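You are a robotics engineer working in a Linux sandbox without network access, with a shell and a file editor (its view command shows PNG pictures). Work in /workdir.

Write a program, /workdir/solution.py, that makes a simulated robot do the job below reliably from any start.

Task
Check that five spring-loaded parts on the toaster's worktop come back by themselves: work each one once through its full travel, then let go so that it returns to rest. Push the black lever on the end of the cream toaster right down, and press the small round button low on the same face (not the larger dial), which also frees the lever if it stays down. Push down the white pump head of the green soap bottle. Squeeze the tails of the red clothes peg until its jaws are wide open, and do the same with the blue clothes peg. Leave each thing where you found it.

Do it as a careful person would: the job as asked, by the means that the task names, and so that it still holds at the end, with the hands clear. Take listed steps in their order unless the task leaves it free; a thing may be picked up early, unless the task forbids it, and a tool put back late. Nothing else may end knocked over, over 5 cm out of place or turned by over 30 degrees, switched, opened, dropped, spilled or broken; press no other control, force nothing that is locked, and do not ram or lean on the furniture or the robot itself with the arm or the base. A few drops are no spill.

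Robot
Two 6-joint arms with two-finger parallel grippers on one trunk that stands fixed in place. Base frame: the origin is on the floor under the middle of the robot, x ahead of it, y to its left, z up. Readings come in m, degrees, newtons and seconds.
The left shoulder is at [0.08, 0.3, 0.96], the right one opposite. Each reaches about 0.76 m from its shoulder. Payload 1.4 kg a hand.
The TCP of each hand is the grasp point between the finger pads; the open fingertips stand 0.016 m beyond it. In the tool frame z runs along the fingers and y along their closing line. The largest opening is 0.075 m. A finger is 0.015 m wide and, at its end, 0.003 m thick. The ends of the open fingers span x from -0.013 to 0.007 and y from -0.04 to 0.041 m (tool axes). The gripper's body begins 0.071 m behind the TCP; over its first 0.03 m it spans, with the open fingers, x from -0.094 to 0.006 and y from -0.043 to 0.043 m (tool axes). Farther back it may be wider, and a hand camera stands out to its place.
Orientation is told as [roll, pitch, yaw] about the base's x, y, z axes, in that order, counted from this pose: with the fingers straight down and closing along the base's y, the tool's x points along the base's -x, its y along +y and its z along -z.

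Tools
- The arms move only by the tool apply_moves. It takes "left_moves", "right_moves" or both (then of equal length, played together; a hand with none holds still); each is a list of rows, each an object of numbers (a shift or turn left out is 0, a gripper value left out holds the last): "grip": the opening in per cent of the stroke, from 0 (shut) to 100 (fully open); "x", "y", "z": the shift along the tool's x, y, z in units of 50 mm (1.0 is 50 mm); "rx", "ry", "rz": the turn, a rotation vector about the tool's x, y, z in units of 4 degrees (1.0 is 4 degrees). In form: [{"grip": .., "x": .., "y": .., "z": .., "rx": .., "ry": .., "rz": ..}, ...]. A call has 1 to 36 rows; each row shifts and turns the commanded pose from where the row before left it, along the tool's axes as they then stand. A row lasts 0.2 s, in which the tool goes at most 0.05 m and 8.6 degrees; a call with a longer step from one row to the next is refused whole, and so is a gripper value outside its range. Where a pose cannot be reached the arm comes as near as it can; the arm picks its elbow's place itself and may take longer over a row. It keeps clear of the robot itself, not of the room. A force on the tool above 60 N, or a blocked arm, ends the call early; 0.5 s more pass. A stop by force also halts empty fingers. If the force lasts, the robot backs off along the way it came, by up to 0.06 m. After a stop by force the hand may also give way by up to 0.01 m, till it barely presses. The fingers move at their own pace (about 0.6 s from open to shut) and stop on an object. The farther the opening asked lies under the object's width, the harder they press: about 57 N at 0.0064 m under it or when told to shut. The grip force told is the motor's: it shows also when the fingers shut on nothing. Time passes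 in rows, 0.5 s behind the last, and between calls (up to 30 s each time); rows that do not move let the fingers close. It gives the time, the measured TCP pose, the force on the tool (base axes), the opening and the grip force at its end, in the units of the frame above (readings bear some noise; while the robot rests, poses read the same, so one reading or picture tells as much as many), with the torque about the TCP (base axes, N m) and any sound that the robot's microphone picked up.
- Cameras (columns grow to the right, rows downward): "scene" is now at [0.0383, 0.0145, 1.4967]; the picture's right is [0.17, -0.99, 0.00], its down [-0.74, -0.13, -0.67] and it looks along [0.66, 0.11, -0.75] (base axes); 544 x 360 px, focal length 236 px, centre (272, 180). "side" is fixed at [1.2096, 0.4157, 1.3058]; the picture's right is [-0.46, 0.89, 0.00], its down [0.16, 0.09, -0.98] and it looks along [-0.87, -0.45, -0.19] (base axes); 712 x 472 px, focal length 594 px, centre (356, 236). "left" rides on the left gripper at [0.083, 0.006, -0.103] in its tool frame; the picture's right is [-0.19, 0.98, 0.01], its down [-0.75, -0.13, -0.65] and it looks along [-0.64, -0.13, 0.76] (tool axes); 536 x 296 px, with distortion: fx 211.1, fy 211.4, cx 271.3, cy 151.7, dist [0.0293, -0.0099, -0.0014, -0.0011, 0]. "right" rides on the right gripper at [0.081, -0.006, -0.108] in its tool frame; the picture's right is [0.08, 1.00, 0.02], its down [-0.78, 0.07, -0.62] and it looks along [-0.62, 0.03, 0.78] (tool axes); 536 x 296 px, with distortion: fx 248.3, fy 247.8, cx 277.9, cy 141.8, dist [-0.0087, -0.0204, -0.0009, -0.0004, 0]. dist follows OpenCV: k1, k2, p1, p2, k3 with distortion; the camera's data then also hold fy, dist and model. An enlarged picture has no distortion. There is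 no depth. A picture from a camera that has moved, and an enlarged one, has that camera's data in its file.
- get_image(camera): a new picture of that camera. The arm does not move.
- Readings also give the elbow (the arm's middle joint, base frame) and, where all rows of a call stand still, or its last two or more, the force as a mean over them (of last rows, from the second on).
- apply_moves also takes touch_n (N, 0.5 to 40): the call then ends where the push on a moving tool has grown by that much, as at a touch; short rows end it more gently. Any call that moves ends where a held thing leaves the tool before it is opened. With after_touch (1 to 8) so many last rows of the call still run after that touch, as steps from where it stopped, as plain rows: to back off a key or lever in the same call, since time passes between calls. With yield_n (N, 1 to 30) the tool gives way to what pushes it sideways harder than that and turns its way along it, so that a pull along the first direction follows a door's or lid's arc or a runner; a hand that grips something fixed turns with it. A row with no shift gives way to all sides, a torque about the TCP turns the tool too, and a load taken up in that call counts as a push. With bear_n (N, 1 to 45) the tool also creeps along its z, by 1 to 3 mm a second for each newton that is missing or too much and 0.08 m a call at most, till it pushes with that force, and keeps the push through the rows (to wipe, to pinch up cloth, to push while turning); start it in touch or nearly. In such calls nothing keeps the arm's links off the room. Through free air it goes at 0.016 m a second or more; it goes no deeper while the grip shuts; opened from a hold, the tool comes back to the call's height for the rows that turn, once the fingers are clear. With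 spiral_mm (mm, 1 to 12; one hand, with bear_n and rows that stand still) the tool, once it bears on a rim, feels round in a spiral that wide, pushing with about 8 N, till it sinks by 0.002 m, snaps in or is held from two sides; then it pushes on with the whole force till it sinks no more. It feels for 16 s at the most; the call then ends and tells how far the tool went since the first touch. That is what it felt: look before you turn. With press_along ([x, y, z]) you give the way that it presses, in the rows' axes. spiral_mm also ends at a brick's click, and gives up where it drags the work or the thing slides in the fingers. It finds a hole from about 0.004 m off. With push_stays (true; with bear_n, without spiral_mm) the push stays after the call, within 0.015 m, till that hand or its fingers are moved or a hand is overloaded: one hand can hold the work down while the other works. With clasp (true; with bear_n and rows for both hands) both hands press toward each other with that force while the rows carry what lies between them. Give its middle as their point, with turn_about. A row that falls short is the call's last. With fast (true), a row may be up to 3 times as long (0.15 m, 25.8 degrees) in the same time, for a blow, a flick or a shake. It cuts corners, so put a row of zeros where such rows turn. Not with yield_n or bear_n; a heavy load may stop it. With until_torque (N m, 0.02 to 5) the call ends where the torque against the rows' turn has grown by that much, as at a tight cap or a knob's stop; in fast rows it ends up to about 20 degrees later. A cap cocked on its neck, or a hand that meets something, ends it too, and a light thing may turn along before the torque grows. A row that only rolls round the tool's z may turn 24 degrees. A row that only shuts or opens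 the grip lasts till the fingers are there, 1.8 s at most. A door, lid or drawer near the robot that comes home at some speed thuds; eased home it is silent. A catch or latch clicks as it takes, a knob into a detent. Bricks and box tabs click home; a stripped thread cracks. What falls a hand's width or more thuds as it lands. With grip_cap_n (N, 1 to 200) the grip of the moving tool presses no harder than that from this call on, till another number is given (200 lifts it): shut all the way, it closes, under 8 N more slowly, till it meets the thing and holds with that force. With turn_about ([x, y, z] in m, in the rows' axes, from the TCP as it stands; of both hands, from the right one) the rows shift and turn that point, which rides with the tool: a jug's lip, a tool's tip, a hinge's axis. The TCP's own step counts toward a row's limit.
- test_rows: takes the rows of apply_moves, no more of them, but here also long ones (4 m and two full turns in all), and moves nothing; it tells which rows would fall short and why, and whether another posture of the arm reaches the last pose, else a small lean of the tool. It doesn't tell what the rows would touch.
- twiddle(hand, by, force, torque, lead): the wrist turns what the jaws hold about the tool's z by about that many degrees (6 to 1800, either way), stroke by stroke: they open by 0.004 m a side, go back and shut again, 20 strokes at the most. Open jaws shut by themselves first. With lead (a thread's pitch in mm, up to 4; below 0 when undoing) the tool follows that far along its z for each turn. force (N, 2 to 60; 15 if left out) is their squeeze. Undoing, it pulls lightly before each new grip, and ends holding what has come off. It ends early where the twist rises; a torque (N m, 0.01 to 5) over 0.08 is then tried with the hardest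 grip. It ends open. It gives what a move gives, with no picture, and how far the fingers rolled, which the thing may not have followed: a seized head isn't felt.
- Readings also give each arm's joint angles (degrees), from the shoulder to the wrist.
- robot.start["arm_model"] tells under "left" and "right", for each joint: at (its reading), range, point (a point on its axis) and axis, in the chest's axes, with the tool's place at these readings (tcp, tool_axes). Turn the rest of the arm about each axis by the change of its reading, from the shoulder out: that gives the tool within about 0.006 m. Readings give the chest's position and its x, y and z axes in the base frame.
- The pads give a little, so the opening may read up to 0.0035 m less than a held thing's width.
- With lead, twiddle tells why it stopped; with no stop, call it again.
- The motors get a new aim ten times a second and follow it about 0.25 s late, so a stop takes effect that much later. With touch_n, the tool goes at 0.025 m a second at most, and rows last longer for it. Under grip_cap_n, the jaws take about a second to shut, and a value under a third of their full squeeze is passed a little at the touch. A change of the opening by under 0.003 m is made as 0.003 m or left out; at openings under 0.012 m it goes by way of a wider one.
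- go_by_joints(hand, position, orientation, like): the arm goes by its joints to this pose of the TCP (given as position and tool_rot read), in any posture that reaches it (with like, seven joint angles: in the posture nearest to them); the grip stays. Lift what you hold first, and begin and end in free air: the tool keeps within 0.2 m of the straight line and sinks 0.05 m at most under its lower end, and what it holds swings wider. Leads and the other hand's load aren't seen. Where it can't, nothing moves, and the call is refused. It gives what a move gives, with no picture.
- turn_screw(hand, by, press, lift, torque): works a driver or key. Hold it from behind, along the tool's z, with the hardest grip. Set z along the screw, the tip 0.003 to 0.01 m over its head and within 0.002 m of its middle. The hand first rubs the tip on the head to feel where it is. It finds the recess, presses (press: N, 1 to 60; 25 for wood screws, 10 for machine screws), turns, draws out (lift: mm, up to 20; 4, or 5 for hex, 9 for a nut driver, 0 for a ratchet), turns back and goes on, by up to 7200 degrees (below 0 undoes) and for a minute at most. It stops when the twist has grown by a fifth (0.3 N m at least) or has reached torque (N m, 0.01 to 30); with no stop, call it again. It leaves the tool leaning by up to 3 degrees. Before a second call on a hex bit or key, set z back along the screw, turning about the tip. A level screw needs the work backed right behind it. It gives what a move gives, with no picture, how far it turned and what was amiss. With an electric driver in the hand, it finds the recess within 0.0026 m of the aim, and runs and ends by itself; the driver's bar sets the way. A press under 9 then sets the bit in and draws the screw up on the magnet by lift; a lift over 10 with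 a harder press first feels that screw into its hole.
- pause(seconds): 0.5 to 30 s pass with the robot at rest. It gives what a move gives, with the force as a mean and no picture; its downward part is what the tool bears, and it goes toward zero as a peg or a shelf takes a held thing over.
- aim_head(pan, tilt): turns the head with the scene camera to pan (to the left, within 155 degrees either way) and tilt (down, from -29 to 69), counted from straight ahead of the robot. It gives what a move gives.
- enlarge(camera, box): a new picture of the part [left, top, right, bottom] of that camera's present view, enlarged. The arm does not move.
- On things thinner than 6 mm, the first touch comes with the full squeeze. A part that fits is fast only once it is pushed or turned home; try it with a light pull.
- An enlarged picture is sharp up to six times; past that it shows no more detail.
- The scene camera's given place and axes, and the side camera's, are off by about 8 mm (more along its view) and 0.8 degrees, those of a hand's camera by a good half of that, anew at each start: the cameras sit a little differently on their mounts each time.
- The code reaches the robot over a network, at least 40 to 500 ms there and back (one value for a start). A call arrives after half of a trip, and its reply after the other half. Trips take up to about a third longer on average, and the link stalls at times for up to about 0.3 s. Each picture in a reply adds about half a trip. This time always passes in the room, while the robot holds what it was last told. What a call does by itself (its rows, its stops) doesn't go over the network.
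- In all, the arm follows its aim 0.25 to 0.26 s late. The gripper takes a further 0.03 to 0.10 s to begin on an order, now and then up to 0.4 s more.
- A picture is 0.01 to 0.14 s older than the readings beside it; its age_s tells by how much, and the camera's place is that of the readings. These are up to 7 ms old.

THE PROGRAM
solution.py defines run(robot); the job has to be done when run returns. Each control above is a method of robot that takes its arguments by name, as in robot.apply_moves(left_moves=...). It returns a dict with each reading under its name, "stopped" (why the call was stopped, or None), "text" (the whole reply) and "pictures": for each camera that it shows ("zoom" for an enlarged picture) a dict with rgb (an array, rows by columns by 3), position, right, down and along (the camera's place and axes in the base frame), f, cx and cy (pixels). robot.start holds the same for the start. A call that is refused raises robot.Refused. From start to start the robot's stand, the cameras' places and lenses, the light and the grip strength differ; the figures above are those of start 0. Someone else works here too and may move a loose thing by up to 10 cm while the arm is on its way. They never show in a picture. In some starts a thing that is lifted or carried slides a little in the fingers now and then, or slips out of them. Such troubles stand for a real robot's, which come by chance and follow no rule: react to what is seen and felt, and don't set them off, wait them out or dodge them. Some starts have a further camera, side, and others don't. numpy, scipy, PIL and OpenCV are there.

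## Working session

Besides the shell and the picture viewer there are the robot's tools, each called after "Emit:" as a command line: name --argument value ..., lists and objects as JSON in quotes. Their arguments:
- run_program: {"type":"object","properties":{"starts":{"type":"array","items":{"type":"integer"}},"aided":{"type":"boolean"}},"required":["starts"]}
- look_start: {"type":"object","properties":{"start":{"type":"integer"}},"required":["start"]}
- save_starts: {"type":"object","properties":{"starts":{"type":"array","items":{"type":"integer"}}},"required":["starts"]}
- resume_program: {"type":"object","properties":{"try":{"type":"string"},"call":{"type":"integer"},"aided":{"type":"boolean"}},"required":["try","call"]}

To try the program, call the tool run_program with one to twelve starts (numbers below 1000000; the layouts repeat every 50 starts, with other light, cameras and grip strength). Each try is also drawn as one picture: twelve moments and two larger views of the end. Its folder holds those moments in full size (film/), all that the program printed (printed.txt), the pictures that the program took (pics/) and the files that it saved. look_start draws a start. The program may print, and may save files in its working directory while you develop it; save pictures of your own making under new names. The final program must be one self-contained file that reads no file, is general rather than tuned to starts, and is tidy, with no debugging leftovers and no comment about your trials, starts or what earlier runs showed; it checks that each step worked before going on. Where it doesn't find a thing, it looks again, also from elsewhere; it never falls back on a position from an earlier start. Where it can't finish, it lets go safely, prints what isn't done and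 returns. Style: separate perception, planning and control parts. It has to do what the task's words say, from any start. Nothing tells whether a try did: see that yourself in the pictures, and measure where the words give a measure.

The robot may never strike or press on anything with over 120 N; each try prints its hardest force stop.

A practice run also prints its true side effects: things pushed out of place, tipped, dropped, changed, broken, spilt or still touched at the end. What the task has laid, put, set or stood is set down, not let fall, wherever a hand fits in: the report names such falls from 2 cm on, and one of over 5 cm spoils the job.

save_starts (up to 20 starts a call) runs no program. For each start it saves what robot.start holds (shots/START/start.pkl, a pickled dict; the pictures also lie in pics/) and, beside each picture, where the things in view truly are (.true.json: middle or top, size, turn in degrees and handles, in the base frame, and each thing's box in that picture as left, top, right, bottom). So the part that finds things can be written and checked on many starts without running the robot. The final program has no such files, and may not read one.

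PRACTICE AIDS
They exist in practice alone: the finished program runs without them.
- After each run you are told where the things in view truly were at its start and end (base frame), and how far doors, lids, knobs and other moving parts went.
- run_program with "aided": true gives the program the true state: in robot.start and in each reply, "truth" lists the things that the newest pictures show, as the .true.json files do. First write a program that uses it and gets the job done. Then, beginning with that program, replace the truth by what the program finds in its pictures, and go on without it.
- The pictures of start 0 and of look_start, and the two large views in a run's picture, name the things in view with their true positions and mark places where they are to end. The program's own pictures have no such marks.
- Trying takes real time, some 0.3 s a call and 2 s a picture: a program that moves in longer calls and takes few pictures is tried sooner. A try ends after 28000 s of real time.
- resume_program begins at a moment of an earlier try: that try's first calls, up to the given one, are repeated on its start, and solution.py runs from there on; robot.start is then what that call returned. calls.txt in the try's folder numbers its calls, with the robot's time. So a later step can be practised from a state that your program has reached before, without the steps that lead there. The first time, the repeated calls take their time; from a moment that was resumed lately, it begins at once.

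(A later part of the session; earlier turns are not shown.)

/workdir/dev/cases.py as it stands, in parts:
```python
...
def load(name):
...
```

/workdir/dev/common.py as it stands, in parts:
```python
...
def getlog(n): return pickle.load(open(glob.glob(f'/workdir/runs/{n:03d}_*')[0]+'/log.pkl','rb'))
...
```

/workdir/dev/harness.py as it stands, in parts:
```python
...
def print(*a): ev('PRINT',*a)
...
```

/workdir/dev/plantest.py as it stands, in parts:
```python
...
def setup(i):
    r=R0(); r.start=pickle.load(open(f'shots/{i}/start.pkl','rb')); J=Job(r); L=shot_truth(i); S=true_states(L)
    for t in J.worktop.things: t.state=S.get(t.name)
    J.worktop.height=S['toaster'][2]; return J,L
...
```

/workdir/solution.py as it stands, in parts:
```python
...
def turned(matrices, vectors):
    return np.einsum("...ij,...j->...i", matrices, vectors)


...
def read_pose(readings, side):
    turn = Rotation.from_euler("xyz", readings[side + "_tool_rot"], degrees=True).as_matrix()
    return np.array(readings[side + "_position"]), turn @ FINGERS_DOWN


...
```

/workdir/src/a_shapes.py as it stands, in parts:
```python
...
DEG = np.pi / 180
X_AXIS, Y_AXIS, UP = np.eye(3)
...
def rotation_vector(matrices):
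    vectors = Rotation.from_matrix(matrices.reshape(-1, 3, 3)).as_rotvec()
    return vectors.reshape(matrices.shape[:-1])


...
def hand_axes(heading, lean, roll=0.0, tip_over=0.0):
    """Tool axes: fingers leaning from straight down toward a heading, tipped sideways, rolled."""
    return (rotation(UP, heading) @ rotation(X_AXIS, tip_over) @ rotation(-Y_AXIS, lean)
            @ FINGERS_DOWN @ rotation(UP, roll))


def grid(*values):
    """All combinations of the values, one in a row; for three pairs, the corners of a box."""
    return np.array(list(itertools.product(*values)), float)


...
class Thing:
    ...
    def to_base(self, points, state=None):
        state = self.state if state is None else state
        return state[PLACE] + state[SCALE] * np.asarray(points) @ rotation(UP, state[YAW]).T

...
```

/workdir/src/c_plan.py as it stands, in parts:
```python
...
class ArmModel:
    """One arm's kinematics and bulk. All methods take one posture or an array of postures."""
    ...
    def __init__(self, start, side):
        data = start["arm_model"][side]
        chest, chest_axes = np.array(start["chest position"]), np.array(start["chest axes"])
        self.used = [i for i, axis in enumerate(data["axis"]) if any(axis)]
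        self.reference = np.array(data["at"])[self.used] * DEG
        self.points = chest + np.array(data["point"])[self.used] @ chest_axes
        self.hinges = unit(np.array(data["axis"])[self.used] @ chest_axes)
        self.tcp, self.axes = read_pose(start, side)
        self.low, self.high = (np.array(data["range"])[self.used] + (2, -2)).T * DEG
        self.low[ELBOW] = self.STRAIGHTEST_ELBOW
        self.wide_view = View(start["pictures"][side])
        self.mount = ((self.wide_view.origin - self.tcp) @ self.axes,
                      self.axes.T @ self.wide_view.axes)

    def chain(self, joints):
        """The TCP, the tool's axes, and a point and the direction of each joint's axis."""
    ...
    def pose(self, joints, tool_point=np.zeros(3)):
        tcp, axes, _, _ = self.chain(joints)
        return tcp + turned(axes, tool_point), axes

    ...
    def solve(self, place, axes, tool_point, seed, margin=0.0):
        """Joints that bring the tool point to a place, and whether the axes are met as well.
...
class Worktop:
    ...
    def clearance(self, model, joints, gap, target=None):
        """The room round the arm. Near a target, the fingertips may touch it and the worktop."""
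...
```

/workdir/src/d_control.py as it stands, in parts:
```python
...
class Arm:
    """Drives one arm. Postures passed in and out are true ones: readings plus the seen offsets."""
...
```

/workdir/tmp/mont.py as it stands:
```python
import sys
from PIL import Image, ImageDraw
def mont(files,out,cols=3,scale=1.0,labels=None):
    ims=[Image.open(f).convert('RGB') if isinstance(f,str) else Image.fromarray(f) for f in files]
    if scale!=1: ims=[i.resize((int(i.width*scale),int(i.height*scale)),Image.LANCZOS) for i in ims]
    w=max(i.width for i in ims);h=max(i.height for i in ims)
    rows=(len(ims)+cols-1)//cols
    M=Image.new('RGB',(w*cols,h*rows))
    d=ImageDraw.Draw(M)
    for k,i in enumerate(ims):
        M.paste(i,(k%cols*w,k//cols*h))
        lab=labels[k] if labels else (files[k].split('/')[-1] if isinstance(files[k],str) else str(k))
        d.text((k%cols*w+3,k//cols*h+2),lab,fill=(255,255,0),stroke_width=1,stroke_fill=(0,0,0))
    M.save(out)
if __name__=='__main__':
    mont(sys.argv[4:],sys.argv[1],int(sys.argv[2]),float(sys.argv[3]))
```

Emit:
run_program --starts '[5,9]' --aided true

```text
start 5: the program ran to its end; ended at 70 s after 48 calls; force stops 0; side effects: the hand isn't clear of toaster lever; picture: runs/009_start5/film.png
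truly, at the start (base frame, m): toaster lever middle [0.703, -0.239, 1.045], slid to -0.0 (shut 0.0, open 0.076); toaster cancel button middle [0.661, -0.138, 0.956], slid to -0.0 (shut 0.0, open 0.002); washing-up liquid pump head middle [0.671, 0.048, 1.082], slid to -0.0 (shut 0.0, open 0.016); seventh clothes peg jaw middle [0.573, 0.001, 0.923], turned to -0.0 degrees (shut 0.0, open 16.0); ninth clothes peg jaw middle [0.513, -0.049, 0.923], turned to -0.0 degrees (shut 0.0, open 16.0); toaster browning dial middle [0.612, -0.172, 0.956], turned to 100.0 degrees (shut 0.0, open 250.0); clothes peg middle [0.521, -0.048, 0.923], turned 13.0 degrees; toaster middle [0.723, -0.264, 1.013], turned -141.0 degrees; clothes peg middle [0.581, 0.005, 0.923], turned 37.0 degrees; washing-up liquid pump middle [0.684, 0.06, 0.986], turned -48.0 degrees
truly, at the end (base frame, m): toaster lever middle [0.703, -0.239, 1.045], slid to -0.0 (shut 0.0, open 0.076); toaster cancel button middle [0.661, -0.138, 0.956], slid to -0.0 (shut 0.0, open 0.002); washing-up liquid pump head middle [0.671, 0.048, 1.082], slid to -0.0 (shut 0.0, open 0.016); seventh clothes peg jaw middle [0.573, 0.001, 0.923], turned to -0.0 degrees (shut 0.0, open 16.0); ninth clothes peg jaw middle [0.513, -0.049, 0.923], turned to -0.0 degrees (shut 0.0, open 16.0); toaster browning dial middle [0.612, -0.172, 0.956], turned to 100.0 degrees (shut 0.0, open 250.0); clothes peg middle [0.521, -0.048, 0.923], turned 13.0 degrees; toaster middle [0.723, -0.264, 1.013], turned -141.0 degrees; clothes peg middle [0.581, 0.005, 0.923], turned 37.0 degrees; washing-up liquid pump middle [0.684, 0.06, 0.986], turned -48.0 degrees; dishwasher isolator switch middle [0.818, -0.415, 1.214], turned to 0.0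 degrees (shut 0.0, open 50.0); toaster cord middle [0.914, -0.307, 0.952]; oven isolator switch middle [0.787, -0.44, 1.214], turned to 0.0 degrees (shut 0.0, open 50.0); fridge isolator switch middle [0.756, -0.465, 1.214], turned to 0.0 degrees (shut 0.0, open 50.0); hood isolator switch middle [0.724, -0.49, 1.214], turned to 0.0 degrees (shut 0.0, open 50.0); kettle switch middle [0.951, 0.032, 0.956], turned to 0.0 degrees (shut 0.0, open 14.0)
truly, parts that move: toaster lever slides from 0 (shut) to 76 (open) mm: -0 at the start, -0 to 51 on the way, -0 at the end; toaster cancel button slides from 0 (shut) to 2 (open) mm: -0 at the start, -0 to -0 on the way, -0 at the end; washing-up liquid pump head slides from 0 (shut) to 16 (open) mm: -0 at the start, -0 to -0 on the way, -0 at the end; seventh clothes peg jaw turns from 0 (shut) to 16 (open) degrees: -0 at the start, -0 to -0 on the way, -0 at the end; ninth clothes peg jaw turns from 0 (shut) to 16 (open) degrees: -0 at the start, -0 to -0 on the way, -0 at the end; toaster browning dial turns from 0 (shut) to 250 (open) degrees: 100 at the start, 100 to 100 on the way, 100 at the end; hood isolator switch turns from 0 (shut) to 50 (open) degrees: 0 at the start, 0 to 0 on the way, 0 at the end; fridge isolator switch turns from 0 (shut) to 50 (open) degrees: 0 at the start, 0 to 0 on the way, 0 at the end

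start 9: the program ran to its end; ended at 216 s after 126 calls; force stops 0; side effects: none; picture: runs/009_start9/film.png
truly, at the start (base frame, m): toaster lever middle [0.68, -0.156, 1.035], slid to -0.0 (shut 0.0, open 0.076); washing-up liquid pump head middle [0.568, 0.156, 1.073], slid to -0.0 (shut 0.0, open 0.016); seventh clothes peg jaw middle [0.482, 0.106, 0.914], turned to -0.0 degrees (shut 0.0, open 16.0); ninth clothes peg jaw middle [0.424, -0.092, 0.914], turned to -0.0 degrees (shut 0.0, open 16.0); clothes peg middle [0.492, 0.106, 0.914], turned 9.0 degrees; clothes peg middle [0.426, -0.083, 0.914], turned 87.0 degrees; washing-up liquid pump middle [0.567, 0.174, 0.976], turned 3.0 degrees; toaster browning dial middle [0.577, -0.109, 0.947], turned to 100.0 degrees (shut 0.0, open 250.0); toaster middle [0.704, -0.176, 1.004], turned -130.0 degrees; saucepan middle [0.762, 0.372, 0.957], turned -124.0 degrees; baking cupboard right door middle [0.428, 0.084, 0.508], turned to 0.0 degrees (shut 0.0, open 100.0)
truly, at the end (base frame, m): toaster lever middle [0.68, -0.156, 1.035], slid to -0.0 (shut 0.0, open 0.076); toaster cancel button middle [0.618, -0.065, 0.947], slid to -0.0 (shut 0.0, open 0.002); washing-up liquid pump head middle [0.568, 0.158, 1.073], slid to -0.0 (shut 0.0, open 0.016); seventh clothes peg jaw middle [0.482, 0.106, 0.914], turned to -0.0 degrees (shut 0.0, open 16.0); ninth clothes peg jaw middle [0.424, -0.092, 0.914], turned to -0.0 degrees (shut 0.0, open 16.0); washing-up liquid pump middle [0.567, 0.176, 0.976], turned 3.0 degrees; clothes peg middle [0.426, -0.083, 0.914], turned 87.0 degrees; clothes peg middle [0.492, 0.106, 0.914], turned 9.0 degrees; toaster browning dial middle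 [0.577, -0.109, 0.947], turned to 100.0 degrees (shut 0.0, open 250.0); toaster middle [0.704, -0.176, 1.004], turned -130.0 degrees
truly, parts that move: toaster lever slides from 0 (shut) to 76 (open) mm: -0 at the start, -0 to 75.4 on the way, -0 at the end; washing-up liquid pump head slides from 0 (shut) to 16 (open) mm: -0 at the start, -0 to 8.5 on the way, -0 at the end; seventh clothes peg jaw turns from 0 (shut) to 16 (open) degrees: -0 at the start, -0 to -0 on the way, -0 at the end; ninth clothes peg jaw turns from 0 (shut) to 16 (open) degrees: -0 at the start, -0 to -0 on the way, -0 at the end; toaster browning dial turns from 0 (shut) to 250 (open) degrees: 100 at the start, 100 to 100 on the way, 100 at the end; baking cupboard right door turns from 0 (shut) to 100 (open) degrees: 0 at the start, 0 to 0 on the way, 0 at the end; toaster cancel button slides from 0 (shut) to 2 (open) mm: -0 at the start, -0 to 2 on the way, -0 at the end; kettle switch turns from 0 (shut) to 14 (open) degrees: 0 at the start, 0 to 0 on the way, 0 at the end
```

```bash
cd /workdir; grep -v -E " (head|mount|plan) " runs/009_start5/events.txt | sed -e "s/('err', //; s/, / /g; s/-0.0\b/0/g" | cut -c1-135 | head -110; grep -E "PRINT|END|Trace|STOP" runs/009_start9/events.txt
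```

```text
 14 grip right 0.0 41.6 rel [-17.0 -323.3 -10.4] [0 0 0 0 0]
 16 look toaster [0.97] [8.0 -2.0 0.4 -0.7 0.0 -0.9]) off [0.5 -0.4 -0.1 -1.2 1.1 -0.7] rel [-47.9 -15.6 57.0] trav -0.0009
 17 go right miss [2.3 -0.4 -0.5] rel [1.8 1.6 21.5]
 18 look toaster [0.96] [8.7 -3.7 0.8 -0.5 0.0 -0.9]) off [0.5 -0.3 -0.1 -1.2 1.4 -0.4] rel [0.1 1.9 20.7] trav -0.0009
 19 go right miss [0.2 1.7 -4.9] rel [-1.2 1.2 3.1]
 20 look toaster [0.96] [7.6 -4.2 0.6 -0.4 0.0 -0.9]) off [0.5 -0.3 -0.1 -1.0 1.4 -0.4] rel [-0.9 2.0 2.3] trav -0.0009
 21 go right miss [1.0 1.0 -3.9] rel [-0.2 1.4 4.1]
 22 look toaster [0.96] [7.7 -4.7 0.5 -0.3 0.0 -0.9]) off [0.5 -0.3 -0.1 -1.0 1.4 -0.5] rel [-0.7 1.5 4.3] trav -0.0009
 23 bear 0.0 rel [-0.9 0.4 2.0] F [5.4 4.1 3.6] [0 0 0 0 0]
 24 bear 1.5 rel [-1.2 0.1 1.4] F [-3.8 -2.2 -2.3] [0 0 0 0 0]
 25 bear 3.0 rel [-1.2 0.2 0.9] F [-4.2 -1.3 -0.1] [0 0 0 0 0]
 26 bear 4.5 rel [-2.5 0.3 -0.1] F [2.2 1.4 6.8] [0 0 0 0 0]
 27 bear 6.0 rel [-1.9 0.4 -0.8] F [-5.6 -1.4 3.2] [0 0 0 0 0]
 28 bear 7.5 rel [-1.9 0.3 -1.1] F [0.2 1.0 7.2] [0 0 0 0 0]
 29 bear 9.0 rel [-2.2 0.4 -2.6] F [1.0 1.2 9.9] [0.0018 0 0 0 0]
 30 bear 10.5 rel [-2.2 0.0 -8.1] F [0.7 1.3 11.3] [0.0056 0 0 0 0]
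 31 bear 12.0 rel [-3.3 -0.4 -12.4] F [1.4 0.9 10.8] [0.0096 0 0 0 0]
 32 bear 13.5 rel [-2.4 -0.9 -19.1] F [0.2 0.3 14.2] [0.0154 0 0 0 0]
 33 bear 13.5 rel [-2.4 -0.8 -20.1] F [3.4 2.1 14.5] [0.0162 0 0 0 0]
 34 bear 15.0 rel [-3.3 -0.3 -26.0] F [-0.4 0.8 15.2] [0.0217 0 0 0 0]
 35 bear 16.5 rel [-2.4 -1.0 -29.9] F [1.8 2.5 16.5] [0.0252 0 0 0 0]
 36 bear 18.0 rel [-3.5 -1.1 -36.4] F [-0.7 0.4 16.8] [0.0302 0 0 0 0]
 37 bear 18.0 rel [-2.8 -1.6 -38.0] F [-0.2 1.9 17.3] [0.0304 0 0 0 0]
 38 bear 19.5 rel [-3.5 -1.3 -45.7] F [0.0 1.2 20.5] [0.0373 0 0 0 0]
 39 bear 19.5 rel [-3.5 -1.2 -46.1] F [0.6 0.7 19.4] [0.0381 0 0 0 0]
 40 bear 21.0 rel [-3.5 -0.9 -53.7] F [-3.5 0.1 20.3] [0.0413 0 0 0 0]
 41 bear 21.0 rel [-3.6 -1.4 -52.2] F [-0.3 1.4 21.0] [0.0434 0 0 0 0]
 42 bear 22.5 rel [-3.5 -1.1 -60.7] F [-2.8 -0.9 22.2] [0.046 0 0 0 0]
 43 bear 22.5 rel [-3.5 -1.0 -60.9] F [0.7 1.1 22.2] [0.0465 0 0 0 0]
 44 bear 24.0 rel [-3.5 -0.9 -66.4] F [-4.1 -0.6 21.7] [0.051 0 0 0 0]
 45 look toaster [0.96 0.97] [9.7 -2.7 -1.9 -0.4 0.0 0]) off [0.5 -1.0 -0.5 -2.5 1.9 0] rel [-1.0 -0.8 -49.7] trav 0.051
 46 HEARD/STOP None stopped in row 8 (right hand): the arm was blocked (hand on something outside); the commanded pose is now the measu
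 46 bear 25.5 rel [3.4 7.9 5.5] F [-4.9 0.5 7.1] [0.0098 0 0 0 0]
 46 PRINT toaster lever: the right arm stopped: stopped in row 8 (right hand): the arm was blocked (hand on something outside); the com
 47 go right miss [8.0 1.8 -4.0] rel [3.6 7.4 16.0]
 48 go right miss [-5.3 -6.2 -43.9] rel [-33.5 -11.9 6.1]
 48 Traceback (most recent call last):
  File "solution.py" line 1158 in run
    try: _run(REC)
         ~~~~^^^^^
  File "solution.py" line 1067 in run
    not_done = Job(robot).carry_out()
  File "solution.py" line 960 in carry_out
    return [name for name step in steps.items() if not self.attempt(name step)]
                                                        ~~~~~~~~~~~~^^^^^^^^^^^^
  File "solution.py" line 970 in attempt
    self.withdraw()
    ~~~~~~~~~~~~~^^
  File "solution.py" line 990 in withdraw
    arm.go(approach.lookout() approach 0.012)
    ~~~~~~^^^^^^^^^^^^^^^^^^^^^^^^^^^^^^^^^^^^^
  File "solution.py" line 1122 in g
    r=f(s,*a,**k); return r
  File "solution.py" line 814 in go
    self.follow(np.linspace(self.joints self.posture_at(place approach) 4) pace)
    ~~~~~~~~~~~^^^^^^^^^^^^^^^^^^^^^^^^^^^^^^^^^^^^^^^^^^^^^^^^^^^^^^^^^^^^^^^^^^^^^
  File "solution.py" line 793 in follow
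    raise Setback(f"the {self.side} arm is held back")
<run_path>.Setback: the right arm is held back

 48 END t 70.4 cpu 6
 35 PRINT toaster lever: the fingers are off the toaster
 65 PRINT toaster lever: (np.float64(0.07527023585314806), np.float64(3.0))
 85 HEARD/STOP pop, click None
 87 PRINT toaster button: 1.0
124 HEARD/STOP None stopped in row 5 (left hand): the arm was blocked; the commanded pose is now the measured one
124 PRINT soap pump: the left arm stopped: stopped in row 5 (left hand): the arm was blocked; the commanded pose is now the measured one
126 Traceback (most recent call last):
126 END t 215.7 cpu 22
```

```bash
cd /workdir && cat > dev/evs.sh <<'E'
#!/bin/sh
# evs.sh RUN_start FROM TO [exclude-regex]
awk -v a=$2 -v b=$3 '$1+0>=a && $1+0<=b' /workdir/runs/$1/events.txt | grep -v -E " (${4:-mount}) " | sed -e "s/('err', //; s/, / /g; s/-0\.0\b/0/g; s/ 0\.0\b/ 0/g; s/soap bottle/bottle/" | cut -c1-135
E
cat > tmp/blk.py <<'E'
exec(open('/workdir/dev/common.py').read())
d='runs/'+sys.argv[1]; log=pickle.load(open(d+'/log.pkl','rb')); D=pickle.load(open(d+'/fits.pkl','rb'))[1]
for i,s,pace,aim,mot,lags in D:
    if int(sys.argv[2])<=i<=int(sys.argv[3]):
        m=ArmModel(log[0][2],s); pa,Ra=m.pose(aim); pm,Rm=m.pose(mot)
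        print(i,len(log[i][1][s+'_moves']),'lag',((aim-mot)/DEG).round(1),'q',(mot/DEG).round(),'dist',round(np.linalg.norm(pa-pm)*1e3),'rot',round(np.linalg.norm(rotation_vector(Ra@Rm.T))/DEG,1),log[i][2]['stopped'] or '')
E
python3 tmp/blk.py 009_start5 40 48; python3 tmp/blk.py 009_start9 116 126; sh dev/evs.sh 009_start9 24 37;  sh dev/evs.sh 009_start9 75 126 'head|mount'
```

```text
40 5 lag [-0.5  8.4  6.4 16.8 -9.1  4.5] q [ 26.  38.  62.  34. 117. -67.] dist 174 rot 31.5 
41 3 lag [-0.5  7.9  7.2 16.2 -9.1  4.5] q [ 26.  38.  63.  33. 117. -67.] dist 174 rot 31.1 
42 5 lag [-0.5  9.   6.7 18.1 -9.8  4.9] q [ 26.  38.  64.  32. 117. -67.] dist 185 rot 33.7 
43 3 lag [-0.5  8.8  6.6 18.6 -9.8  4.9] q [ 26.  37.  66.  30. 117. -67.] dist 185 rot 33.8 
44 5 lag [ -0.5  10.2   6.2  19.5 -10.5   5.1] q [ 26.  38.  66.  30. 117. -67.] dist 196 rot 35.7 
46 8 lag [0. 0. 0. 0. 0. 0.] q [ 27.  37.  61.  27. 121. -68.] dist 0 rot 0.0 stopped in row 8 (right hand): the arm was blocked (hand on something outside); the commanded pose is now the measured one
47 11 lag [ 0.3 -0.4 -0.1  1.8  1.   1. ] q [ 26.  47.  34.  53. 116. -68.] dist 7 rot 1.4 
48 6 lag [  1.5  -8.4  10.1 -11.4   4.1  -0.2] q [ 29.  54.  17.  74. 116. -64.] dist 50 rot 10.2 
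116 9 lag [-0.2  6.2  4.4 14.4 -4.8  3.3] q [ 22.  23.  66.  50.  98. -70.] dist 122 rot 25.3 
117 5 lag [-0.3  6.5  5.  16.8 -5.3  3.6] q [ 22.  22.  68.  48.  98. -69.] dist 136 rot 28.7 
119 8 lag [-0.1  7.6  5.9 19.  -5.7  4.3] q [ 22.  23.  67.  49.  98. -69.] dist 154 rot 32.8 
120 3 lag [-0.   7.2  6.4 19.1 -5.7  4.1] q [ 22.  22.  70.  46.  98. -69.] dist 157 rot 33.1 
122 8 lag [-0.1  9.   6.4 21.6 -6.5  4.3] q [ 22.  24.  68.  49.  98. -69.] dist 172 rot 37.4 
124 5 lag [0. 0. 0. 0. 0. 0.] q [ 22.  22.  69.  43. 100. -70.] dist 0 rot 0.0 stopped in row 5 (left hand): the arm was blocked; the commanded pose is now the measured one
125 7 lag [-0.2 -1.3 -0.3 -4.   0.3 -0.7] q [ 16.  26.  52.  66.  93. -73.] dist 25 rot 5.5 
126 22 lag [ 0.1 -3.2  4.8 -7.1 -1.2  1.6] q [ -8. -10.  94.  71.  91.  -4.] dist 12 rot 5.9 
 24 bear 1.5 rel [-0.9 -0.5 -0.9] F [3.5 -2.1 2.8] [0 0 0 0 0]
 25 bear 3.0 rel [3.4 -1.8 -3.9] F [2.4 -1.1 4.0] [0.0022 0 0 0 0]
 26 bear 4.5 rel [-4.3 -1.1 -5.8] F [-3.1 0.3 1.8] [0.0035 0 0 0 0]
 27 bear 6.0 rel [-4.2 -1.0 -14.3] F [-3.6 1.8 2.5] [0.0115 0 0 0 0]
 28 bear 6.0 rel [-1.2 -0.9 -20.9] F [3.2 -2.9 6.7] [0.0173 0 0 0 0]
 29 bear 6.0 rel [-1.0 -0.6 -23.1] F [2.8 -2.9 6.7] [0.02 0 0 0 0]
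 30 bear 7.5 rel [-2.8 -1.0 -28.3] F [0.9 0.2 6.6] [0.0246 0 0 0 0]
 31 bear 9.0 rel [-3.4 -1.7 -38.5] F [-2.6 0.9 4.0] [0.0339 0 0 0 0]
 32 bear 9.0 rel [-3.0 -1.7 -44.6] F [3.4 -2.4 9.1] [0.0405 0 0 0 0]
 33 bear 9.0 rel [-2.9 -1.6 -48.8] F [2.7 -2.6 9.9] [0.0448 0 0 0 0]
 34 bear 10.5 rel [-4.1 -1.4 -55.4] F [-2.6 0.9 7.5] [0.0488 0 0 0 0]
 35 bear 10.5 rel [-41.9 -4.6 -159.8] F [-2.2 0.4 -0.7] [0.0754 0 0 0 0]
 35 PRINT toaster lever: the fingers are off the toaster
 36 bear 8.0 rel [-16.9 -3.6 -167.2] F [-3.3 1.6 10.7] [0.0754 0 0 0 0]
 37 bear 5.5 rel [-6.2 -1.6 -166.2] F [-4.6 1.8 8.9] [0.0754 0 0 0 0]
 75 plan toaster 1.2 [-40 70 -75] tipover -65 askew -19
 75 plan toaster 1.5 [-20 75 -75] tipover -69 askew -19
 76 grip left 0 42.7 rel [-443.8 164.0 123.4] [0.0754 0 0 0 0]
 78 look toaster [0.99] [-4.0 -8.1 -2.9 0.2 0 -0.7]) off [0.4 -0.7 0.3 1.3 -1.1 1.5] rel [-86.1 -39.5 20.2] trav 0.0747
 79 go left miss [-1.2 -0.5 1.1] rel [-22.6 -1.2 1.1]
 80 look toaster [0.9] [-3.1 -8.0 -1.7 0.1 0 -0.7]) off [0.4 -0.6 0.4 1.2 -1.0 1.5] rel [-23.4 -1.5 -1.8] trav 0.0747
 81 go left miss [-0.4 -0.9 1.4] rel [-5.7 -0.9 1.4]
 82 look toaster [0.93] [-3.9 -9.7 -1.3 0.1 0 -0.7]) off [0.3 -0.6 0.4 1.1 -0.8 1.6] rel [-6.1 2.4 0.7] trav 0.0747
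 83 go left miss [1.2 1.0 2.2] rel [-5.7 1.6 2.2]
 84 look toaster [0.92] [-3.5 -9.4 -0.9 0 0 -0.7]) off [0.3 -0.5 0.4 1.1 -0.7 1.6] rel [-5.8 1.5 1.3] trav 0.0747
 85 HEARD/STOP pop click None
 85 bear 0 rel [-0.3 0.4 -0.6] F [-5.5 3.5 1.4] [0 0.0012 0 0 0]
 86 bear 2.0 rel [0.8 1.0 -3.4] F [-6.6 3.7 0.3] [0 0.002 0 0 0]
 87 look toaster [1.0 0.7] [-3.1 -8.3 0.8 -0.2 0 1.6]) off [0.4 -0.4 0.4 0.3 -0.2 1.8] rel [2.6 1.5 -3.6] trav 0.0016
 87 PRINT toaster button: 1.0
 88 bear 0 rel [1.1 0.2 -4.5] F [-1.6 2.3 -1.8] [0 0.001 0 0 0]
 89 go left miss [-0.7 -1.9 -2.8] rel [-19.4 -1.9 -2.8]
 90 go left miss [1.0 -1.2 -0.9] rel [-66.6 -33.0 19.1]
 96 plan bottle 1.2 [-10 45 75] tipover 43 askew -5
 96 plan bottle 2.9 [40 65 -75] tipover -61 askew 2
 97 grip left 0 42.7 rel [-184.2 -183.9 -12.4] [0 0 0 0 0]
 99 look bottle [0.86] [0.1 -8.1 3.4 1.1 0 -0.9]) off [0.2 -1.1 0.4 -0.4 -0.8 3.3] rel [-56.7 -10.7 52.0] trav -0.0009
100 go left miss [0.6 -0.1 0.7] rel [0.2 0.5 22.7]
101 look bottle [0.77] [-3.1 -4.9 3.4 0.9 0 -0.9]) off [0.3 -0.8 0.5 -0.2 -0.7 2.8] rel [3.6 3.3 19.1] trav -0.0009
102 go left miss [-0.3 -0.8 -2.6] rel [0.7 -0.4 5.4]
103 look bottle [0.83] [-2.4 -3.1 3.3 0.8 0 -0.9]) off [0.3 -0.8 0.5 -0.2 -0.4 2.9] rel [2.1 -1.0 6.0] trav -0.0009
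104 go left miss [-0.4 -1.4 -2.8] rel [1.4 -0.5 5.2]
105 look bottle [0.78] [-1.6 -2.4 3.6 0.7 0 -0.9]) off [0.4 -0.8 0.5 -0.3 -0.2 3.0] rel [1.8 -1.1 5.1] trav -0.0009
106 go left miss [-0.2 -0.7 -3.1] rel [0.7 -0.3 4.9]
107 look bottle [0.83] [-1.8 -2.4 3.5 0.6 0 -0.9]) off [0.4 -0.8 0.5 -0.3 -0.3 3.2] rel [0.9 -0.3 4.7] trav -0.0009
108 bear 0 rel [1.3 -0.1 1.7] F [4.7 -2.9 2.8] [0 0 0 0 0]
109 bear 1.5 rel [0.7 -1.1 0.9] F [-5.2 1.4 -2.1] [0 0 0 0 0]
110 bear 4.0 rel [1.5 -1.1 -0.4] F [0.4 -0.7 4.5] [0 0 0 0 0]
111 bear 6.5 rel [1.7 -2.0 -1.8] F [-3.2 1.7 3.4] [0 0 0 0 0]
112 bear 9.0 rel [1.5 -2.4 -2.7] F [-3.6 0.8 7.0] [0 0 0 0 0]
113 bear 11.5 rel [1.7 -2.7 -5.1] F [-1.9 -0.1 11.9] [0 0 0.001 0 0]
114 bear 14.0 rel [1.1 -3.3 -6.6] F [-2.3 1.2 12.4] [0 0 0.0022 0 0]
115 look bottle [0.84 0.84] [0.6 -3.8 4.5 0.7 0 2.4]) off [0.3 -1.1 0.3 -1.4 0.1 3.1] rel [-0.4 -2.0 -1.3] trav 0.0024
116 bear 16.5 rel [0.6 -2.8 -5.5] F [-1.3 0.9 16.8] [0 0 0.0041 0 0]
117 bear 19.0 rel [0.6 -3.4 -8.7] F [1.0 -0.8 18.0] [0 0 0.0049 0 0]
118 look bottle [0.86 0.86] [0.1 -5.0 3.6 0.8 0 5.2]) off [0.3 -1.2 0.2 -1.8 0.1 2.9] rel [-0.2 -1.7 -4.3] trav 0.0052
119 bear 21.5 rel [1.6 -1.7 -11.5] F [-0.7 1.2 19.5] [0 0 0.0065 0 0]
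120 bear 21.5 rel [0.3 -1.0 -11.4] F [1.3 -0.8 21.6] [0 0 0.0065 0 0]
121 look bottle [0.87 0.87] [2.0 -5.7 2.6 0.9 0 6.9]) off [0.3 -1.5 0 -2.1 0.2 3.0] rel [-0.4 -1.9 -5.7] trav 0.0069
122 bear 24.0 rel [1.3 -2.6 -9.5] F [1.6 -1.0 25.3] [0 0 0.0085 0 0]
123 look bottle [0.84 0.84] [1.4 -6.8 2.0 0.9 0 8.7]) off [0.3 -1.6 0 -2.2 0.2 3.1] rel [-0.2 -1.7 -7.9] trav 0.0087
124 HEARD/STOP None stopped in row 5 (left hand): the arm was blocked; the commanded pose is now the measured one
124 bear 26.5 rel [2.9 11.2 18.5] F [1.0 -0.6 3.3] [0 0 0.0003 0 0]
124 PRINT soap pump: the left arm stopped: stopped in row 5 (left hand): the arm was blocked; the commanded pose is now the measured on
125 go left miss [-9.7 0.3 -26.8] rel [-50.9 -6.2 23.2]
126 Traceback (most recent call last):
126 END t 215.7 cpu 22
```

```bash
cd /workdir && grep -n -i "bear_n\|yield_n\|touch_n" dev/*.py | cut -c1-220; python3 - <<'E'
exec(open('/workdir/dev/common.py').read())
for n in (2,3,4,6):
    for i,(nm,k,r) in enumerate(getlog(n)):
        if 'bear_n' in k: print(n,i,{a:b for a,b in k.items() if 'moves' not in a},r['text'][:420].replace('\n',' | '))
log=pickle.load(open('runs/009_start9/log.pkl','rb')); print(log[124][2]['text'][:900])
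print(log[0][2]['arm_model']['left'])
E
```

```text
Traceback (most recent call last):
  File "<stdin>", line 3, in <module>
  File "<string>", line 6, in getlog
FileNotFoundError: [Errno 2] No such file or directory: '/workdir/runs/002_start0/log.pkl'
```

```bash
cd /workdir && python3 - <<'E'
exec(open('/workdir/dev/common.py').read())
log=pickle.load(open('runs/009_start9/log.pkl','rb')); print(log[124][2]['text'][:300])
m=ArmModel(log[0][2],'left'); print(m.points, m.low/DEG,m.high/DEG, m.tcp)
E
sed -n '106,111p' runs/009_start9/calls.txt | cut -c1-150
```

```text
time_s: 208.2
left_position: [0.5678, 0.1644, 1.0922]
left_tool_rot: [46.6, -7.8, -91.8]
left_ft_force: [1.0, -0.6, 3.3]
left_wrist_torque: [0.06, -0.23, 0.02]
left_finger_gap: 0.0
left_finger_force: 42.2
left_joint angles: [22.5, 21.9, 0.0, 68.7, 43.0, 99.8, -70.1]
left_elbow: [0.17, 0.2552, 1.205]
[[0.06  0.3   0.919]
 [0.08  0.3   0.96 ]
 [0.199 0.299 1.196]
 [0.441 0.298 1.125]
 [0.48  0.298 1.051]
 [0.441 0.298 1.016]] [-146.  -86.   26.  -86.    4. -116.] [171. 116. 173.  86. 176. 116.] [0.397 0.299 0.885]
106 180.1 s apply_moves
107 180.3 s enlarge
108 181.8 s apply_moves
109 183.5 s apply_moves
110 185.4 s apply_moves
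111 187.3 s apply_moves
```

```bash
cd /workdir && cat > dev/xlib.py <<'E'
import numpy as np, pickle
from scipy.spatial.transform import Rotation
FD=np.diag([-1.,1,-1])
def ax(r,s): return Rotation.from_euler('xyz',r[s+'_tool_rot'],degrees=True).as_matrix()@FD
def show(tag,r,s,part='washing-up liquid pump'):
    T={t['name']:t for t in r.get('truth',[])}
    extra=[l for l in r['text'].split('\n') if not l.startswith(('left_','right_','chest','head pan','time_s'))]
    print(tag,r['time_s'],r[s+'_position'],r[s+'_joint angles'],r[s+'_ft_force'],[(t.get('now'),t.get('tilt')) for k,t in T.items() if k.startswith(part)],' | '.join(extra)[:330])
E
cat dev/xlib.py > solution.py; cat >> solution.py <<'E'
def run(robot):
    r=robot.start; show('start',r,'left'); robot.get_image(camera='left')
    for F in (8,16,24,32,40,44,44):
        d=ax(r,'left').T@[0,0,-1]
        r=robot.apply_moves(left_moves=[{}]*10,bear_n=F,press_along=d.tolist(),push_stays=True); show(F,r,'left')
    r=robot.pause(seconds=1); show('pause',r,'left')
    r=robot.apply_moves(left_moves=[{}]*2); show('still',r,'left')
    d=ax(r,'left').T@[0,0,.04]
    r=robot.apply_moves(left_moves=[dict(zip('xyz',d.tolist()))]*2); show('up',r,'left')
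E
```

```text
(no output)
```

Emit:
resume_program --try "009_start9" --call 108 --aided true

```text
start 9: the program ran to its end; ended at 206 s after 11 calls; force stops 0; side effects: soap pump head is still touched; picture: runs/010_start9/film.png
truly, at the start (base frame, m): toaster lever middle [0.68, -0.156, 1.035], slid to -0.0 (shut 0.0, open 0.076); washing-up liquid pump head middle [0.568, 0.156, 1.073], slid to -0.0 (shut 0.0, open 0.016); seventh clothes peg jaw middle [0.482, 0.106, 0.914], turned to -0.0 degrees (shut 0.0, open 16.0); ninth clothes peg jaw middle [0.424, -0.092, 0.914], turned to -0.0 degrees (shut 0.0, open 16.0); clothes peg middle [0.492, 0.106, 0.914], turned 9.0 degrees; clothes peg middle [0.426, -0.083, 0.914], turned 87.0 degrees; washing-up liquid pump middle [0.567, 0.174, 0.976], turned 3.0 degrees; toaster browning dial middle [0.577, -0.109, 0.947], turned to 100.0 degrees (shut 0.0, open 250.0); toaster middle [0.704, -0.176, 1.004], turned -130.0 degrees; saucepan middle [0.762, 0.372, 0.957], turned -124.0 degrees; baking cupboard right door middle [0.428, 0.084, 0.508], turned to 0.0 degrees (shut 0.0, open 100.0)
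truly, at the end (base frame, m): toaster lever middle [0.68, -0.156, 1.035], slid to -0.0 (shut 0.0, open 0.076); toaster cancel button middle [0.618, -0.065, 0.947], slid to -0.0 (shut 0.0, open 0.002); washing-up liquid pump head middle [0.557, 0.153, 1.069], slid to 0.0055 (shut 0.0, open 0.016); seventh clothes peg jaw middle [0.482, 0.106, 0.914], turned to -0.0 degrees (shut 0.0, open 16.0); ninth clothes peg jaw middle [0.424, -0.092, 0.914], turned to -0.0 degrees (shut 0.0, open 16.0); washing-up liquid pump middle [0.565, 0.172, 0.978], turned 2.0 degrees; clothes peg middle [0.492, 0.106, 0.914], turned 9.0 degrees; toaster browning dial middle [0.577, -0.109, 0.947], turned to 100.0 degrees (shut 0.0, open 250.0); clothes peg middle [0.426, -0.083, 0.914], turned 87.0 degrees; kettle switch middle [0.87, 0.158, 0.947], turned to 0.0 degrees (shut 0.0, open 14.0); saucepan middle [0.762, 0.372, 0.957], turned -124.0 degrees; toaster middle [0.704, -0.176, 1.004], turned -130.0 degrees; saucepan lid middle [0.808, 0.441, 1.024], turned -124.0 degrees; kettle middle [0.959, 0.114, 1.022], turned -130.0 degrees; kettle lid middle [0.977, 0.135, 1.123], turned to -0.0 degrees (shut 0.0, open 82.0); fridge isolator switch middle [0.775, -0.368, 1.205], turned to 0.0 degrees (shut 0.0, open 50.0)
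truly, parts that move: toaster lever slides from 0 (shut) to 76 (open) mm: -0 at the start, -0 to 75.4 on the way, -0 at the end; washing-up liquid pump head slides from 0 (shut) to 16 (open) mm: -0 at the start, -0 to 6.4 on the way, 5.5 at the end; seventh clothes peg jaw turns from 0 (shut) to 16 (open) degrees: -0 at the start, -0 to -0 on the way, -0 at the end; ninth clothes peg jaw turns from 0 (shut) to 16 (open) degrees: -0 at the start, -0 to -0 on the way, -0 at the end; toaster browning dial turns from 0 (shut) to 250 (open) degrees: 100 at the start, 100 to 100 on the way, 100 at the end; baking cupboard right door turns from 0 (shut) to 100 (open) degrees: 0 at the start, 0 to 0 on the way, 0 at the end; kettle switch turns from 0 (shut) to 14 (open) degrees: 0 at the start, 0 to 0 on the way, 0 at the end; kettle lid turns from 0 (shut) to 82 (open) degrees: -0 at the start, -0 to -0 on the way, -0 at the end
start 181.8 [0.5591, 0.1702, 1.0936] [22.0, 21.9, 0.0, 66.5, 47.7, 98.9, -69.3] [5.1, -2.5, 2.8] [(-0.0, None), (None, 0)] left joints allow a turn about the tool's z of: [40.0, -190.0]
8 184.8 [0.5675, 0.1679, 1.0911] [22.0, 19.0, 0.0, 74.7, 37.0, 99.3, -69.9] [4.4, -1.9, 5.6] [(-0.0, None), (None, 0)] left joints allow a turn about the tool's z of: [40.0, -190.0]
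16 187.5 [0.5785, 0.166, 1.088] [22.0, 15.8, 0.0, 85.8, 20.7, 100.2, -70.8] [2.4, -0.4, 9.2] [(-0.0, None), (None, 4)] left joints allow a turn about the tool's z of: [40.0, -190.0]
24 190.2 [0.5871, 0.1632, 1.0807] [22.2, 13.6, 0.0, 98.8, -0.7, 100.9, -72.0] [1.8, 0.0, 12.0] [(0.0011, None), (None, 8)] left joints allow a turn about the tool's z of: [40.0, -190.0]
32 192.8 [0.5788, 0.1635, 1.0673] [22.6, 11.8, 0.0, 111.6, -19.9, 101.1, -72.8] [-1.6, -0.1, 17.9] [(0.0044, None), (None, 4)] left joints allow a turn about the tool's z of: [40.0, -190.0]
40 196.1 [0.5694, 0.1644, 1.0857] [22.9, 12.8, 0.0, 122.8, -48.7, 100.9, -74.9] [-1.1, 1.4, 1.0] [(-0.0, None), (None, 0)] left joints allow a turn about the tool's z of: [40.0, -190.0] | stops so far: 1 | stopped in row 10 (left hand): the arm was blocked (hand on something outside); the commanded pose is now the measured one
44 198.8 [0.5644, 0.164, 1.0842] [23.1, 17.4, 0.0, 127.0, -66.3, 100.7, -74.9] [2.1, -0.2, 10.3] [(-0.0, None), (None, 1)] left joints allow a turn about the tool's z of: [40.0, -190.0] | stops so far: 1
44 201.5 [0.5489, 0.1645, 1.0759] [23.4, 24.9, 0.0, 131.5, -88.3, 99.4, -76.6] [0.3, 0.9, 18.7] [(0.0035, None), (None, 6)] left joints allow a turn about the tool's z of: [40.0, -190.0] | stops so far: 1
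pause 203.3 [0.5514, 0.1617, 1.0676] [23.4, 26.3, 0.0, 131.2, -88.4, 98.9, -77.8] [2.0, 0.1, 27.5] [(0.0064, None), (None, 6)] stops so far: 1
still 204.4 [0.5514, 0.1617, 1.0677] [23.4, 26.3, 0.0, 131.2, -88.4, 98.9, -77.8] [3.2, 0.4, 27.0] [(0.0064, None), (None, 6)] left joints allow a turn about the tool's z of: [40.0, -190.0] | stops so far: 1
up 205.6 [0.5513, 0.1613, 1.0686] [23.4, 26.2, 0.0, 131.1, -88.3, 98.7, -77.8] [2.7, -0.1, 24.4] [(0.0055, None), (None, 6)] left joints allow a turn about the tool's z of: [40.0, -190.0] | stops so far: 1
```

```bash
cd /workdir && cat > tmp/strong.py <<'E'
__name__='x'; exec(open('/workdir/dev/plantest.py').read())
G=grid(range(-130,131,10),range(0,101,10),range(-90,91,30))
A=hand_axes(*(G.T*DEG))
for i in map(int,sys.argv[1:]):
    J,L=setup(i); W=J.worktop; T=W.toaster; B=W.bottle
    for nm,th,spot in (('lever',T,T.LEVER_TOP),('pump',B,B.HEAD_TOP)):
        o=[]
        for a in J.arms:
            m=a.model; tp=np.array([0,0,.016]); p=th.to_base(spot); d=p-m.points[0]; seed=a.rest.copy(); seed[0]=0
            q0,ok0=m.solve(p+.02*UP,A,tp,seed,margin=4*DEG); k=np.flatnonzero(ok0)
            if not len(k): o.append('-'); continue
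            q,ok=m.solve(p-th.STROKE*UP,A[k],tp,q0[k],margin=4*DEG)
            room=np.minimum(W.clearance(m,q,0,th),W.clearance(m,q0[k],0,th)); ok&=room>.012
            k=k[ok]; q=q[ok]
            if not len(k): o.append('-'); continue
            tcp,ax,pts,h=m.chain(q); lag=(np.cross(h,(tcp+ax@tp)[:,None]-pts)@(-42*UP))/Arm.STIFFNESS
            rot=np.linalg.norm(rotation_vector(m.pose(q+lag)[1]@np.swapaxes(ax,1,2)),axis=1)/DEG
            c=np.abs(lag).max(1)+10*((q+lag>m.high)|(q+lag<m.low)).any(1)+.001*rot; b=c.argmin()
            o.append(f'{a.side[0]} d{np.hypot(*d[:2]):.2f} {G[k[b]].astype(int)} lag{(lag[b]/DEG).round().astype(int)[1:]} rot{rot[b]:.0f}')
        print(i,nm,' | '.join(o))
E
python3 tmp/strong.py 0 1 2 4 5 6 9 10 13 14 16
```

```text
0 lever l d0.73 [-60  90 -90] lag[ 21  14  49   0 -11] rot79 | r d0.59 [-50  90 -90] lag[16  9 13  0 11] rot28
0 pump l d0.64 [-60  90 -90] lag[ 18  11  28   0 -11] rot48 | r d0.76 [ 30 100 -90] lag[22 15 58  3 10] rot93
1 lever l d0.73 [-60  90 -90] lag[ 21  13  49   0 -11] rot78 | r d0.60 [-40  90 -90] lag[16 10 20  0 11] rot36
1 pump l d0.60 [-80  90 -30] lag[17 10 19  0 -5] rot41 | -
2 lever l d0.65 [ 20  90 -60] lag[18 12 36  0 -9] rot75 | r d0.50 [-40  90 -90] lag[13  8 15  0 11] rot26
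2 pump l d0.59 [-80  90 -90] lag[ 16  10  18   0 -11] rot34 | r d0.66 [ 80  80 -30] lag[19 13 44 10  5] rot80
4 lever l d0.62 [ 20  80 -60] lag[ 17  11  31 -26  -9] rot72 | r d0.49 [-30  90 -90] lag[13  8 20  0 11] rot31
4 pump l d0.56 [-80  90 -90] lag[ 15   9  16   0 -11] rot30 | r d0.66 [-10 100 -60] lag[19 11 28 16  9] rot52
5 lever l d0.72 [-90  90  90] lag[21 13 47  0 11] rot91 | r d0.59 [-40  90 -90] lag[16 10 20  0 11] rot36
5 pump l d0.67 [-70 100 -30] lag[ 19  11  31 -16  -5] rot59 | r d0.72 [-20 100  60] lag[21 13 46 12 -9] rot89
6 lever l d0.70 [-10  90  90] lag[20 13 41  0 11] rot67 | r d0.54 [-40  90 -90] lag[15  9 19  0 11] rot32
6 pump l d0.67 [-70 100 -30] lag[ 19  11  31 -16  -5] rot58 | r d0.72 [50 90 30] lag[21 14 54  0 -5] rot87
9 lever l d0.65 [ 30  90 -60] lag[18 11 34  0 -9] rot72 | r d0.57 [-40  90 -90] lag[16  9 14  0 11] rot28
9 pump l d0.52 [-70  90 -90] lag[ 14   9  18   0 -11] rot31 | r d0.69 [  0 100 -30] lag[20 12 37 12  5] rot65
10 lever l d0.59 [ 30  80 -30] lag[ 16  11  26 -28  -5] rot63 | r d0.57 [-30  90 -90] lag[15  9 16  0 11] rot30
10 pump l d0.49 [-70  90 -90] lag[ 13   9  14   0 -11] rot25 | -
13 lever l d0.67 [  0 100  60] lag[19 11 33 13  9] rot57 | r d0.52 [-40  90 -90] lag[14  8 17  0 11] rot29
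13 pump l d0.57 [-80  90 -90] lag[ 15   9  18   0 -11] rot32 | r d0.65 [-10 100 -90] lag[18 11 27 15 10] rot49
14 lever l d0.68 [ 30  90 -90] lag[ 19  12  34   0 -11] rot76 | r d0.57 [-40  90 -90] lag[16  9 16  0 11] rot30
14 pump l d0.59 [-80  90 -90] lag[ 16  10  17   0 -11] rot33 | r d0.67 [70 80 30] lag[19 13 42  9 -5] rot71
16 lever l d0.70 [-10  90  90] lag[20 13 42  0 11] rot68 | r d0.55 [-40  90 -90] lag[15  9 19  0 11] rot33
16 pump l d0.57 [-70  90 -90] lag[ 16  10  19   0 -11] rot35 | r d0.72 [ 10 100 -60] lag[21 13 44  8  9] rot72
```

```bash
cd /workdir && python3 - <<'E'
exec(open('/workdir/dev/common.py').read())
d='runs/009_start9'; log=pickle.load(open(d+'/log.pkl','rb')); D=pickle.load(open(d+'/fits.pkl','rb'))[1]
m=ArmModel(log[0][2],'left'); i,s,_,aim,mot,_=[x for x in D if x[0]==122][0]
A=np.array([mot+(aim-mot)*(1+.015*k) for k in range(12)]); P,R=m.pose(A); back=np.swapaxes(R[:-1],1,2)
rows=np.hstack([turned(back,np.diff(P,axis=0))/.05,rotation_vector(back@R[1:])/(4*DEG)])
open('solution.py','w').write(open('dev/xlib.py').read()+f'''
ROWS={rows.tolist()}
AIMS={(A[1:]/DEG).tolist()}
def run(robot):
    for row,aim in zip(ROWS,AIMS):
        r=robot.apply_moves(left_moves=[dict(zip(("x","y","z","rx","ry","rz"),row)),{{}},{{}}])
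        print((np.array(aim)-np.delete(r['left_joint angles'],2)).round(1),r['left_ft_force'],r['stopped'])
        if r['stopped']: break
    for k in range(2):
        show('before',r,'left')
        r=robot.go_by_joints(hand='left',position=r['left_position'],orientation=r['left_tool_rot'],like=r['left_joint angles'])
    show('gbj',r,'left')
''')
E=[]
for n,k,r in log[1:]:
    if 'left_joint angles' in r:
        p,ax=m.pose(np.delete(r['left_joint angles'],2)*DEG); p2,ax2=read_pose(r,'left'); E.append(np.r_[(p-p2)*1e3,rotation_vector(ax@ax2.T)/DEG])
print(np.mean(E,0),np.std(E,0))
E
```

```text
[ 0.046  0.115  0.016  0.004 -0.013  0.03 ] [0.222 0.288 0.306 0.049 0.066 0.051]
```

Emit:
resume_program --try "009_start9" --call 123 --aided true

```text
start 9: the program ran to its end; ended at 216 s after 8 calls; force stops 0; side effects: soap pump head is still touched; picture: runs/011_start9/film.png
truly, at the start (base frame, m): toaster lever middle [0.68, -0.156, 1.035], slid to -0.0 (shut 0.0, open 0.076); washing-up liquid pump head middle [0.568, 0.156, 1.073], slid to -0.0 (shut 0.0, open 0.016); seventh clothes peg jaw middle [0.482, 0.106, 0.914], turned to -0.0 degrees (shut 0.0, open 16.0); ninth clothes peg jaw middle [0.424, -0.092, 0.914], turned to -0.0 degrees (shut 0.0, open 16.0); clothes peg middle [0.492, 0.106, 0.914], turned 9.0 degrees; clothes peg middle [0.426, -0.083, 0.914], turned 87.0 degrees; washing-up liquid pump middle [0.567, 0.174, 0.976], turned 3.0 degrees; toaster browning dial middle [0.577, -0.109, 0.947], turned to 100.0 degrees (shut 0.0, open 250.0); toaster middle [0.704, -0.176, 1.004], turned -130.0 degrees; saucepan middle [0.762, 0.372, 0.957], turned -124.0 degrees; baking cupboard right door middle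 [0.428, 0.084, 0.508], turned to 0.0 degrees (shut 0.0, open 100.0)
truly, at the end (base frame, m): toaster lever middle [0.68, -0.156, 1.035], slid to -0.0 (shut 0.0, open 0.076); toaster cancel button middle [0.618, -0.065, 0.947], slid to -0.0 (shut 0.0, open 0.002); washing-up liquid pump head middle [0.569, 0.156, 1.073], slid to -0.0 (shut 0.0, open 0.016); seventh clothes peg jaw middle [0.482, 0.106, 0.914], turned to -0.0 degrees (shut 0.0, open 16.0); ninth clothes peg jaw middle [0.424, -0.092, 0.914], turned to -0.0 degrees (shut 0.0, open 16.0); washing-up liquid pump middle [0.568, 0.174, 0.976], turned 4.0 degrees; clothes peg middle [0.492, 0.106, 0.914], turned 9.0 degrees; toaster browning dial middle [0.577, -0.109, 0.947], turned to 100.0 degrees (shut 0.0, open 250.0); clothes peg middle [0.426, -0.083, 0.914], turned 87.0 degrees; kettle switch middle [0.87, 0.158, 0.947], turned to 0.0 degrees (shut 0.0, open 14.0); saucepan middle [0.762, 0.372, 0.957], turned -124.0 degrees; saucepan lid middle [0.808, 0.441, 1.024], turned -124.0 degrees; toaster middle [0.704, -0.176, 1.004], turned -130.0 degrees; kettle middle [0.959, 0.114, 1.022], turned -130.0 degrees; kettle lid middle [0.977, 0.135, 1.123], turned to -0.0 degrees (shut 0.0, open 82.0); fridge isolator switch middle [0.775, -0.368, 1.205], turned to 0.0 degrees (shut 0.0, open 50.0)
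truly, parts that move: toaster lever slides from 0 (shut) to 76 (open) mm: -0 at the start, -0 to -0 on the way, -0 at the end; washing-up liquid pump head slides from 0 (shut) to 16 (open) mm: -0 at the start, -0 to 9.3 on the way, -0 at the end; seventh clothes peg jaw turns from 0 (shut) to 16 (open) degrees: -0 at the start, -0 to -0 on the way, -0 at the end; ninth clothes peg jaw turns from 0 (shut) to 16 (open) degrees: -0 at the start, -0 to -0 on the way, -0 at the end; toaster browning dial turns from 0 (shut) to 250 (open) degrees: 100 at the start, 100 to 100 on the way, 100 at the end; baking cupboard right door turns from 0 (shut) to 100 (open) degrees: 0 at the start, 0 to 0 on the way, 0 at the end; toaster cancel button slides from 0 (shut) to 2 (open) mm: -0 at the start, -0 to -0 on the way, -0 at the end; kettle switch turns from 0 (shut) to 14 (open) degrees: 0 at the start, 0 to 0 on the way, 0 at the end
[-0.   9.2  6.6 21.8 -6.6  4.4] [-0.1, 0.6, 23.7] None
[-0.1  9.2  6.7 22.1 -6.7  4.5] [-0.6, 1.7, 23.5] None
[-0.1  9.3  6.8 22.2 -6.8  4.5] [0.0, -0.2, 24.4] None
[-0.   9.5  6.9 22.7 -6.9  4.6] [-0.9, 0.3, 25.1] None
[-0.   9.6  7.  23.  -7.   4.7] [0.4, -0.3, 25.9] None
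[-0.1 10.6  7.6 27.8 -8.6  5.6] [-0.1, 0.3, 2.4] stopped in row 3 (left hand): the arm was blocked; the commanded pose is now the measured one
before 213.8 [0.5684, 0.166, 1.0918] [22.3, 22.7, 0.0, 67.0, 44.7, 99.8, -70.0] [-0.1, 0.3, 2.4] [(0.0001, None), (None, 0)] left joints allow a turn about the tool's z of: [40.0, -190.0] | stops so far: 1 | stopped in row 3 (left hand): the arm was blocked; the commanded pose is now the measured one
before 214.7 [0.5685, 0.1658, 1.0933] [22.4, 22.7, 0.0, 67.0, 44.6, 99.9, -70.1] [3.7, -1.2, 4.1] [(-0.0, None), (None, 0)] stops so far: 1
gbj 215.6 [0.5684, 0.1656, 1.093] [22.4, 22.7, 0.0, 66.9, 44.7, 99.9, -70.1] [-1.1, 0.9, -1.1] [(-0.0, None), (None, 0)] stops so far: 1
```

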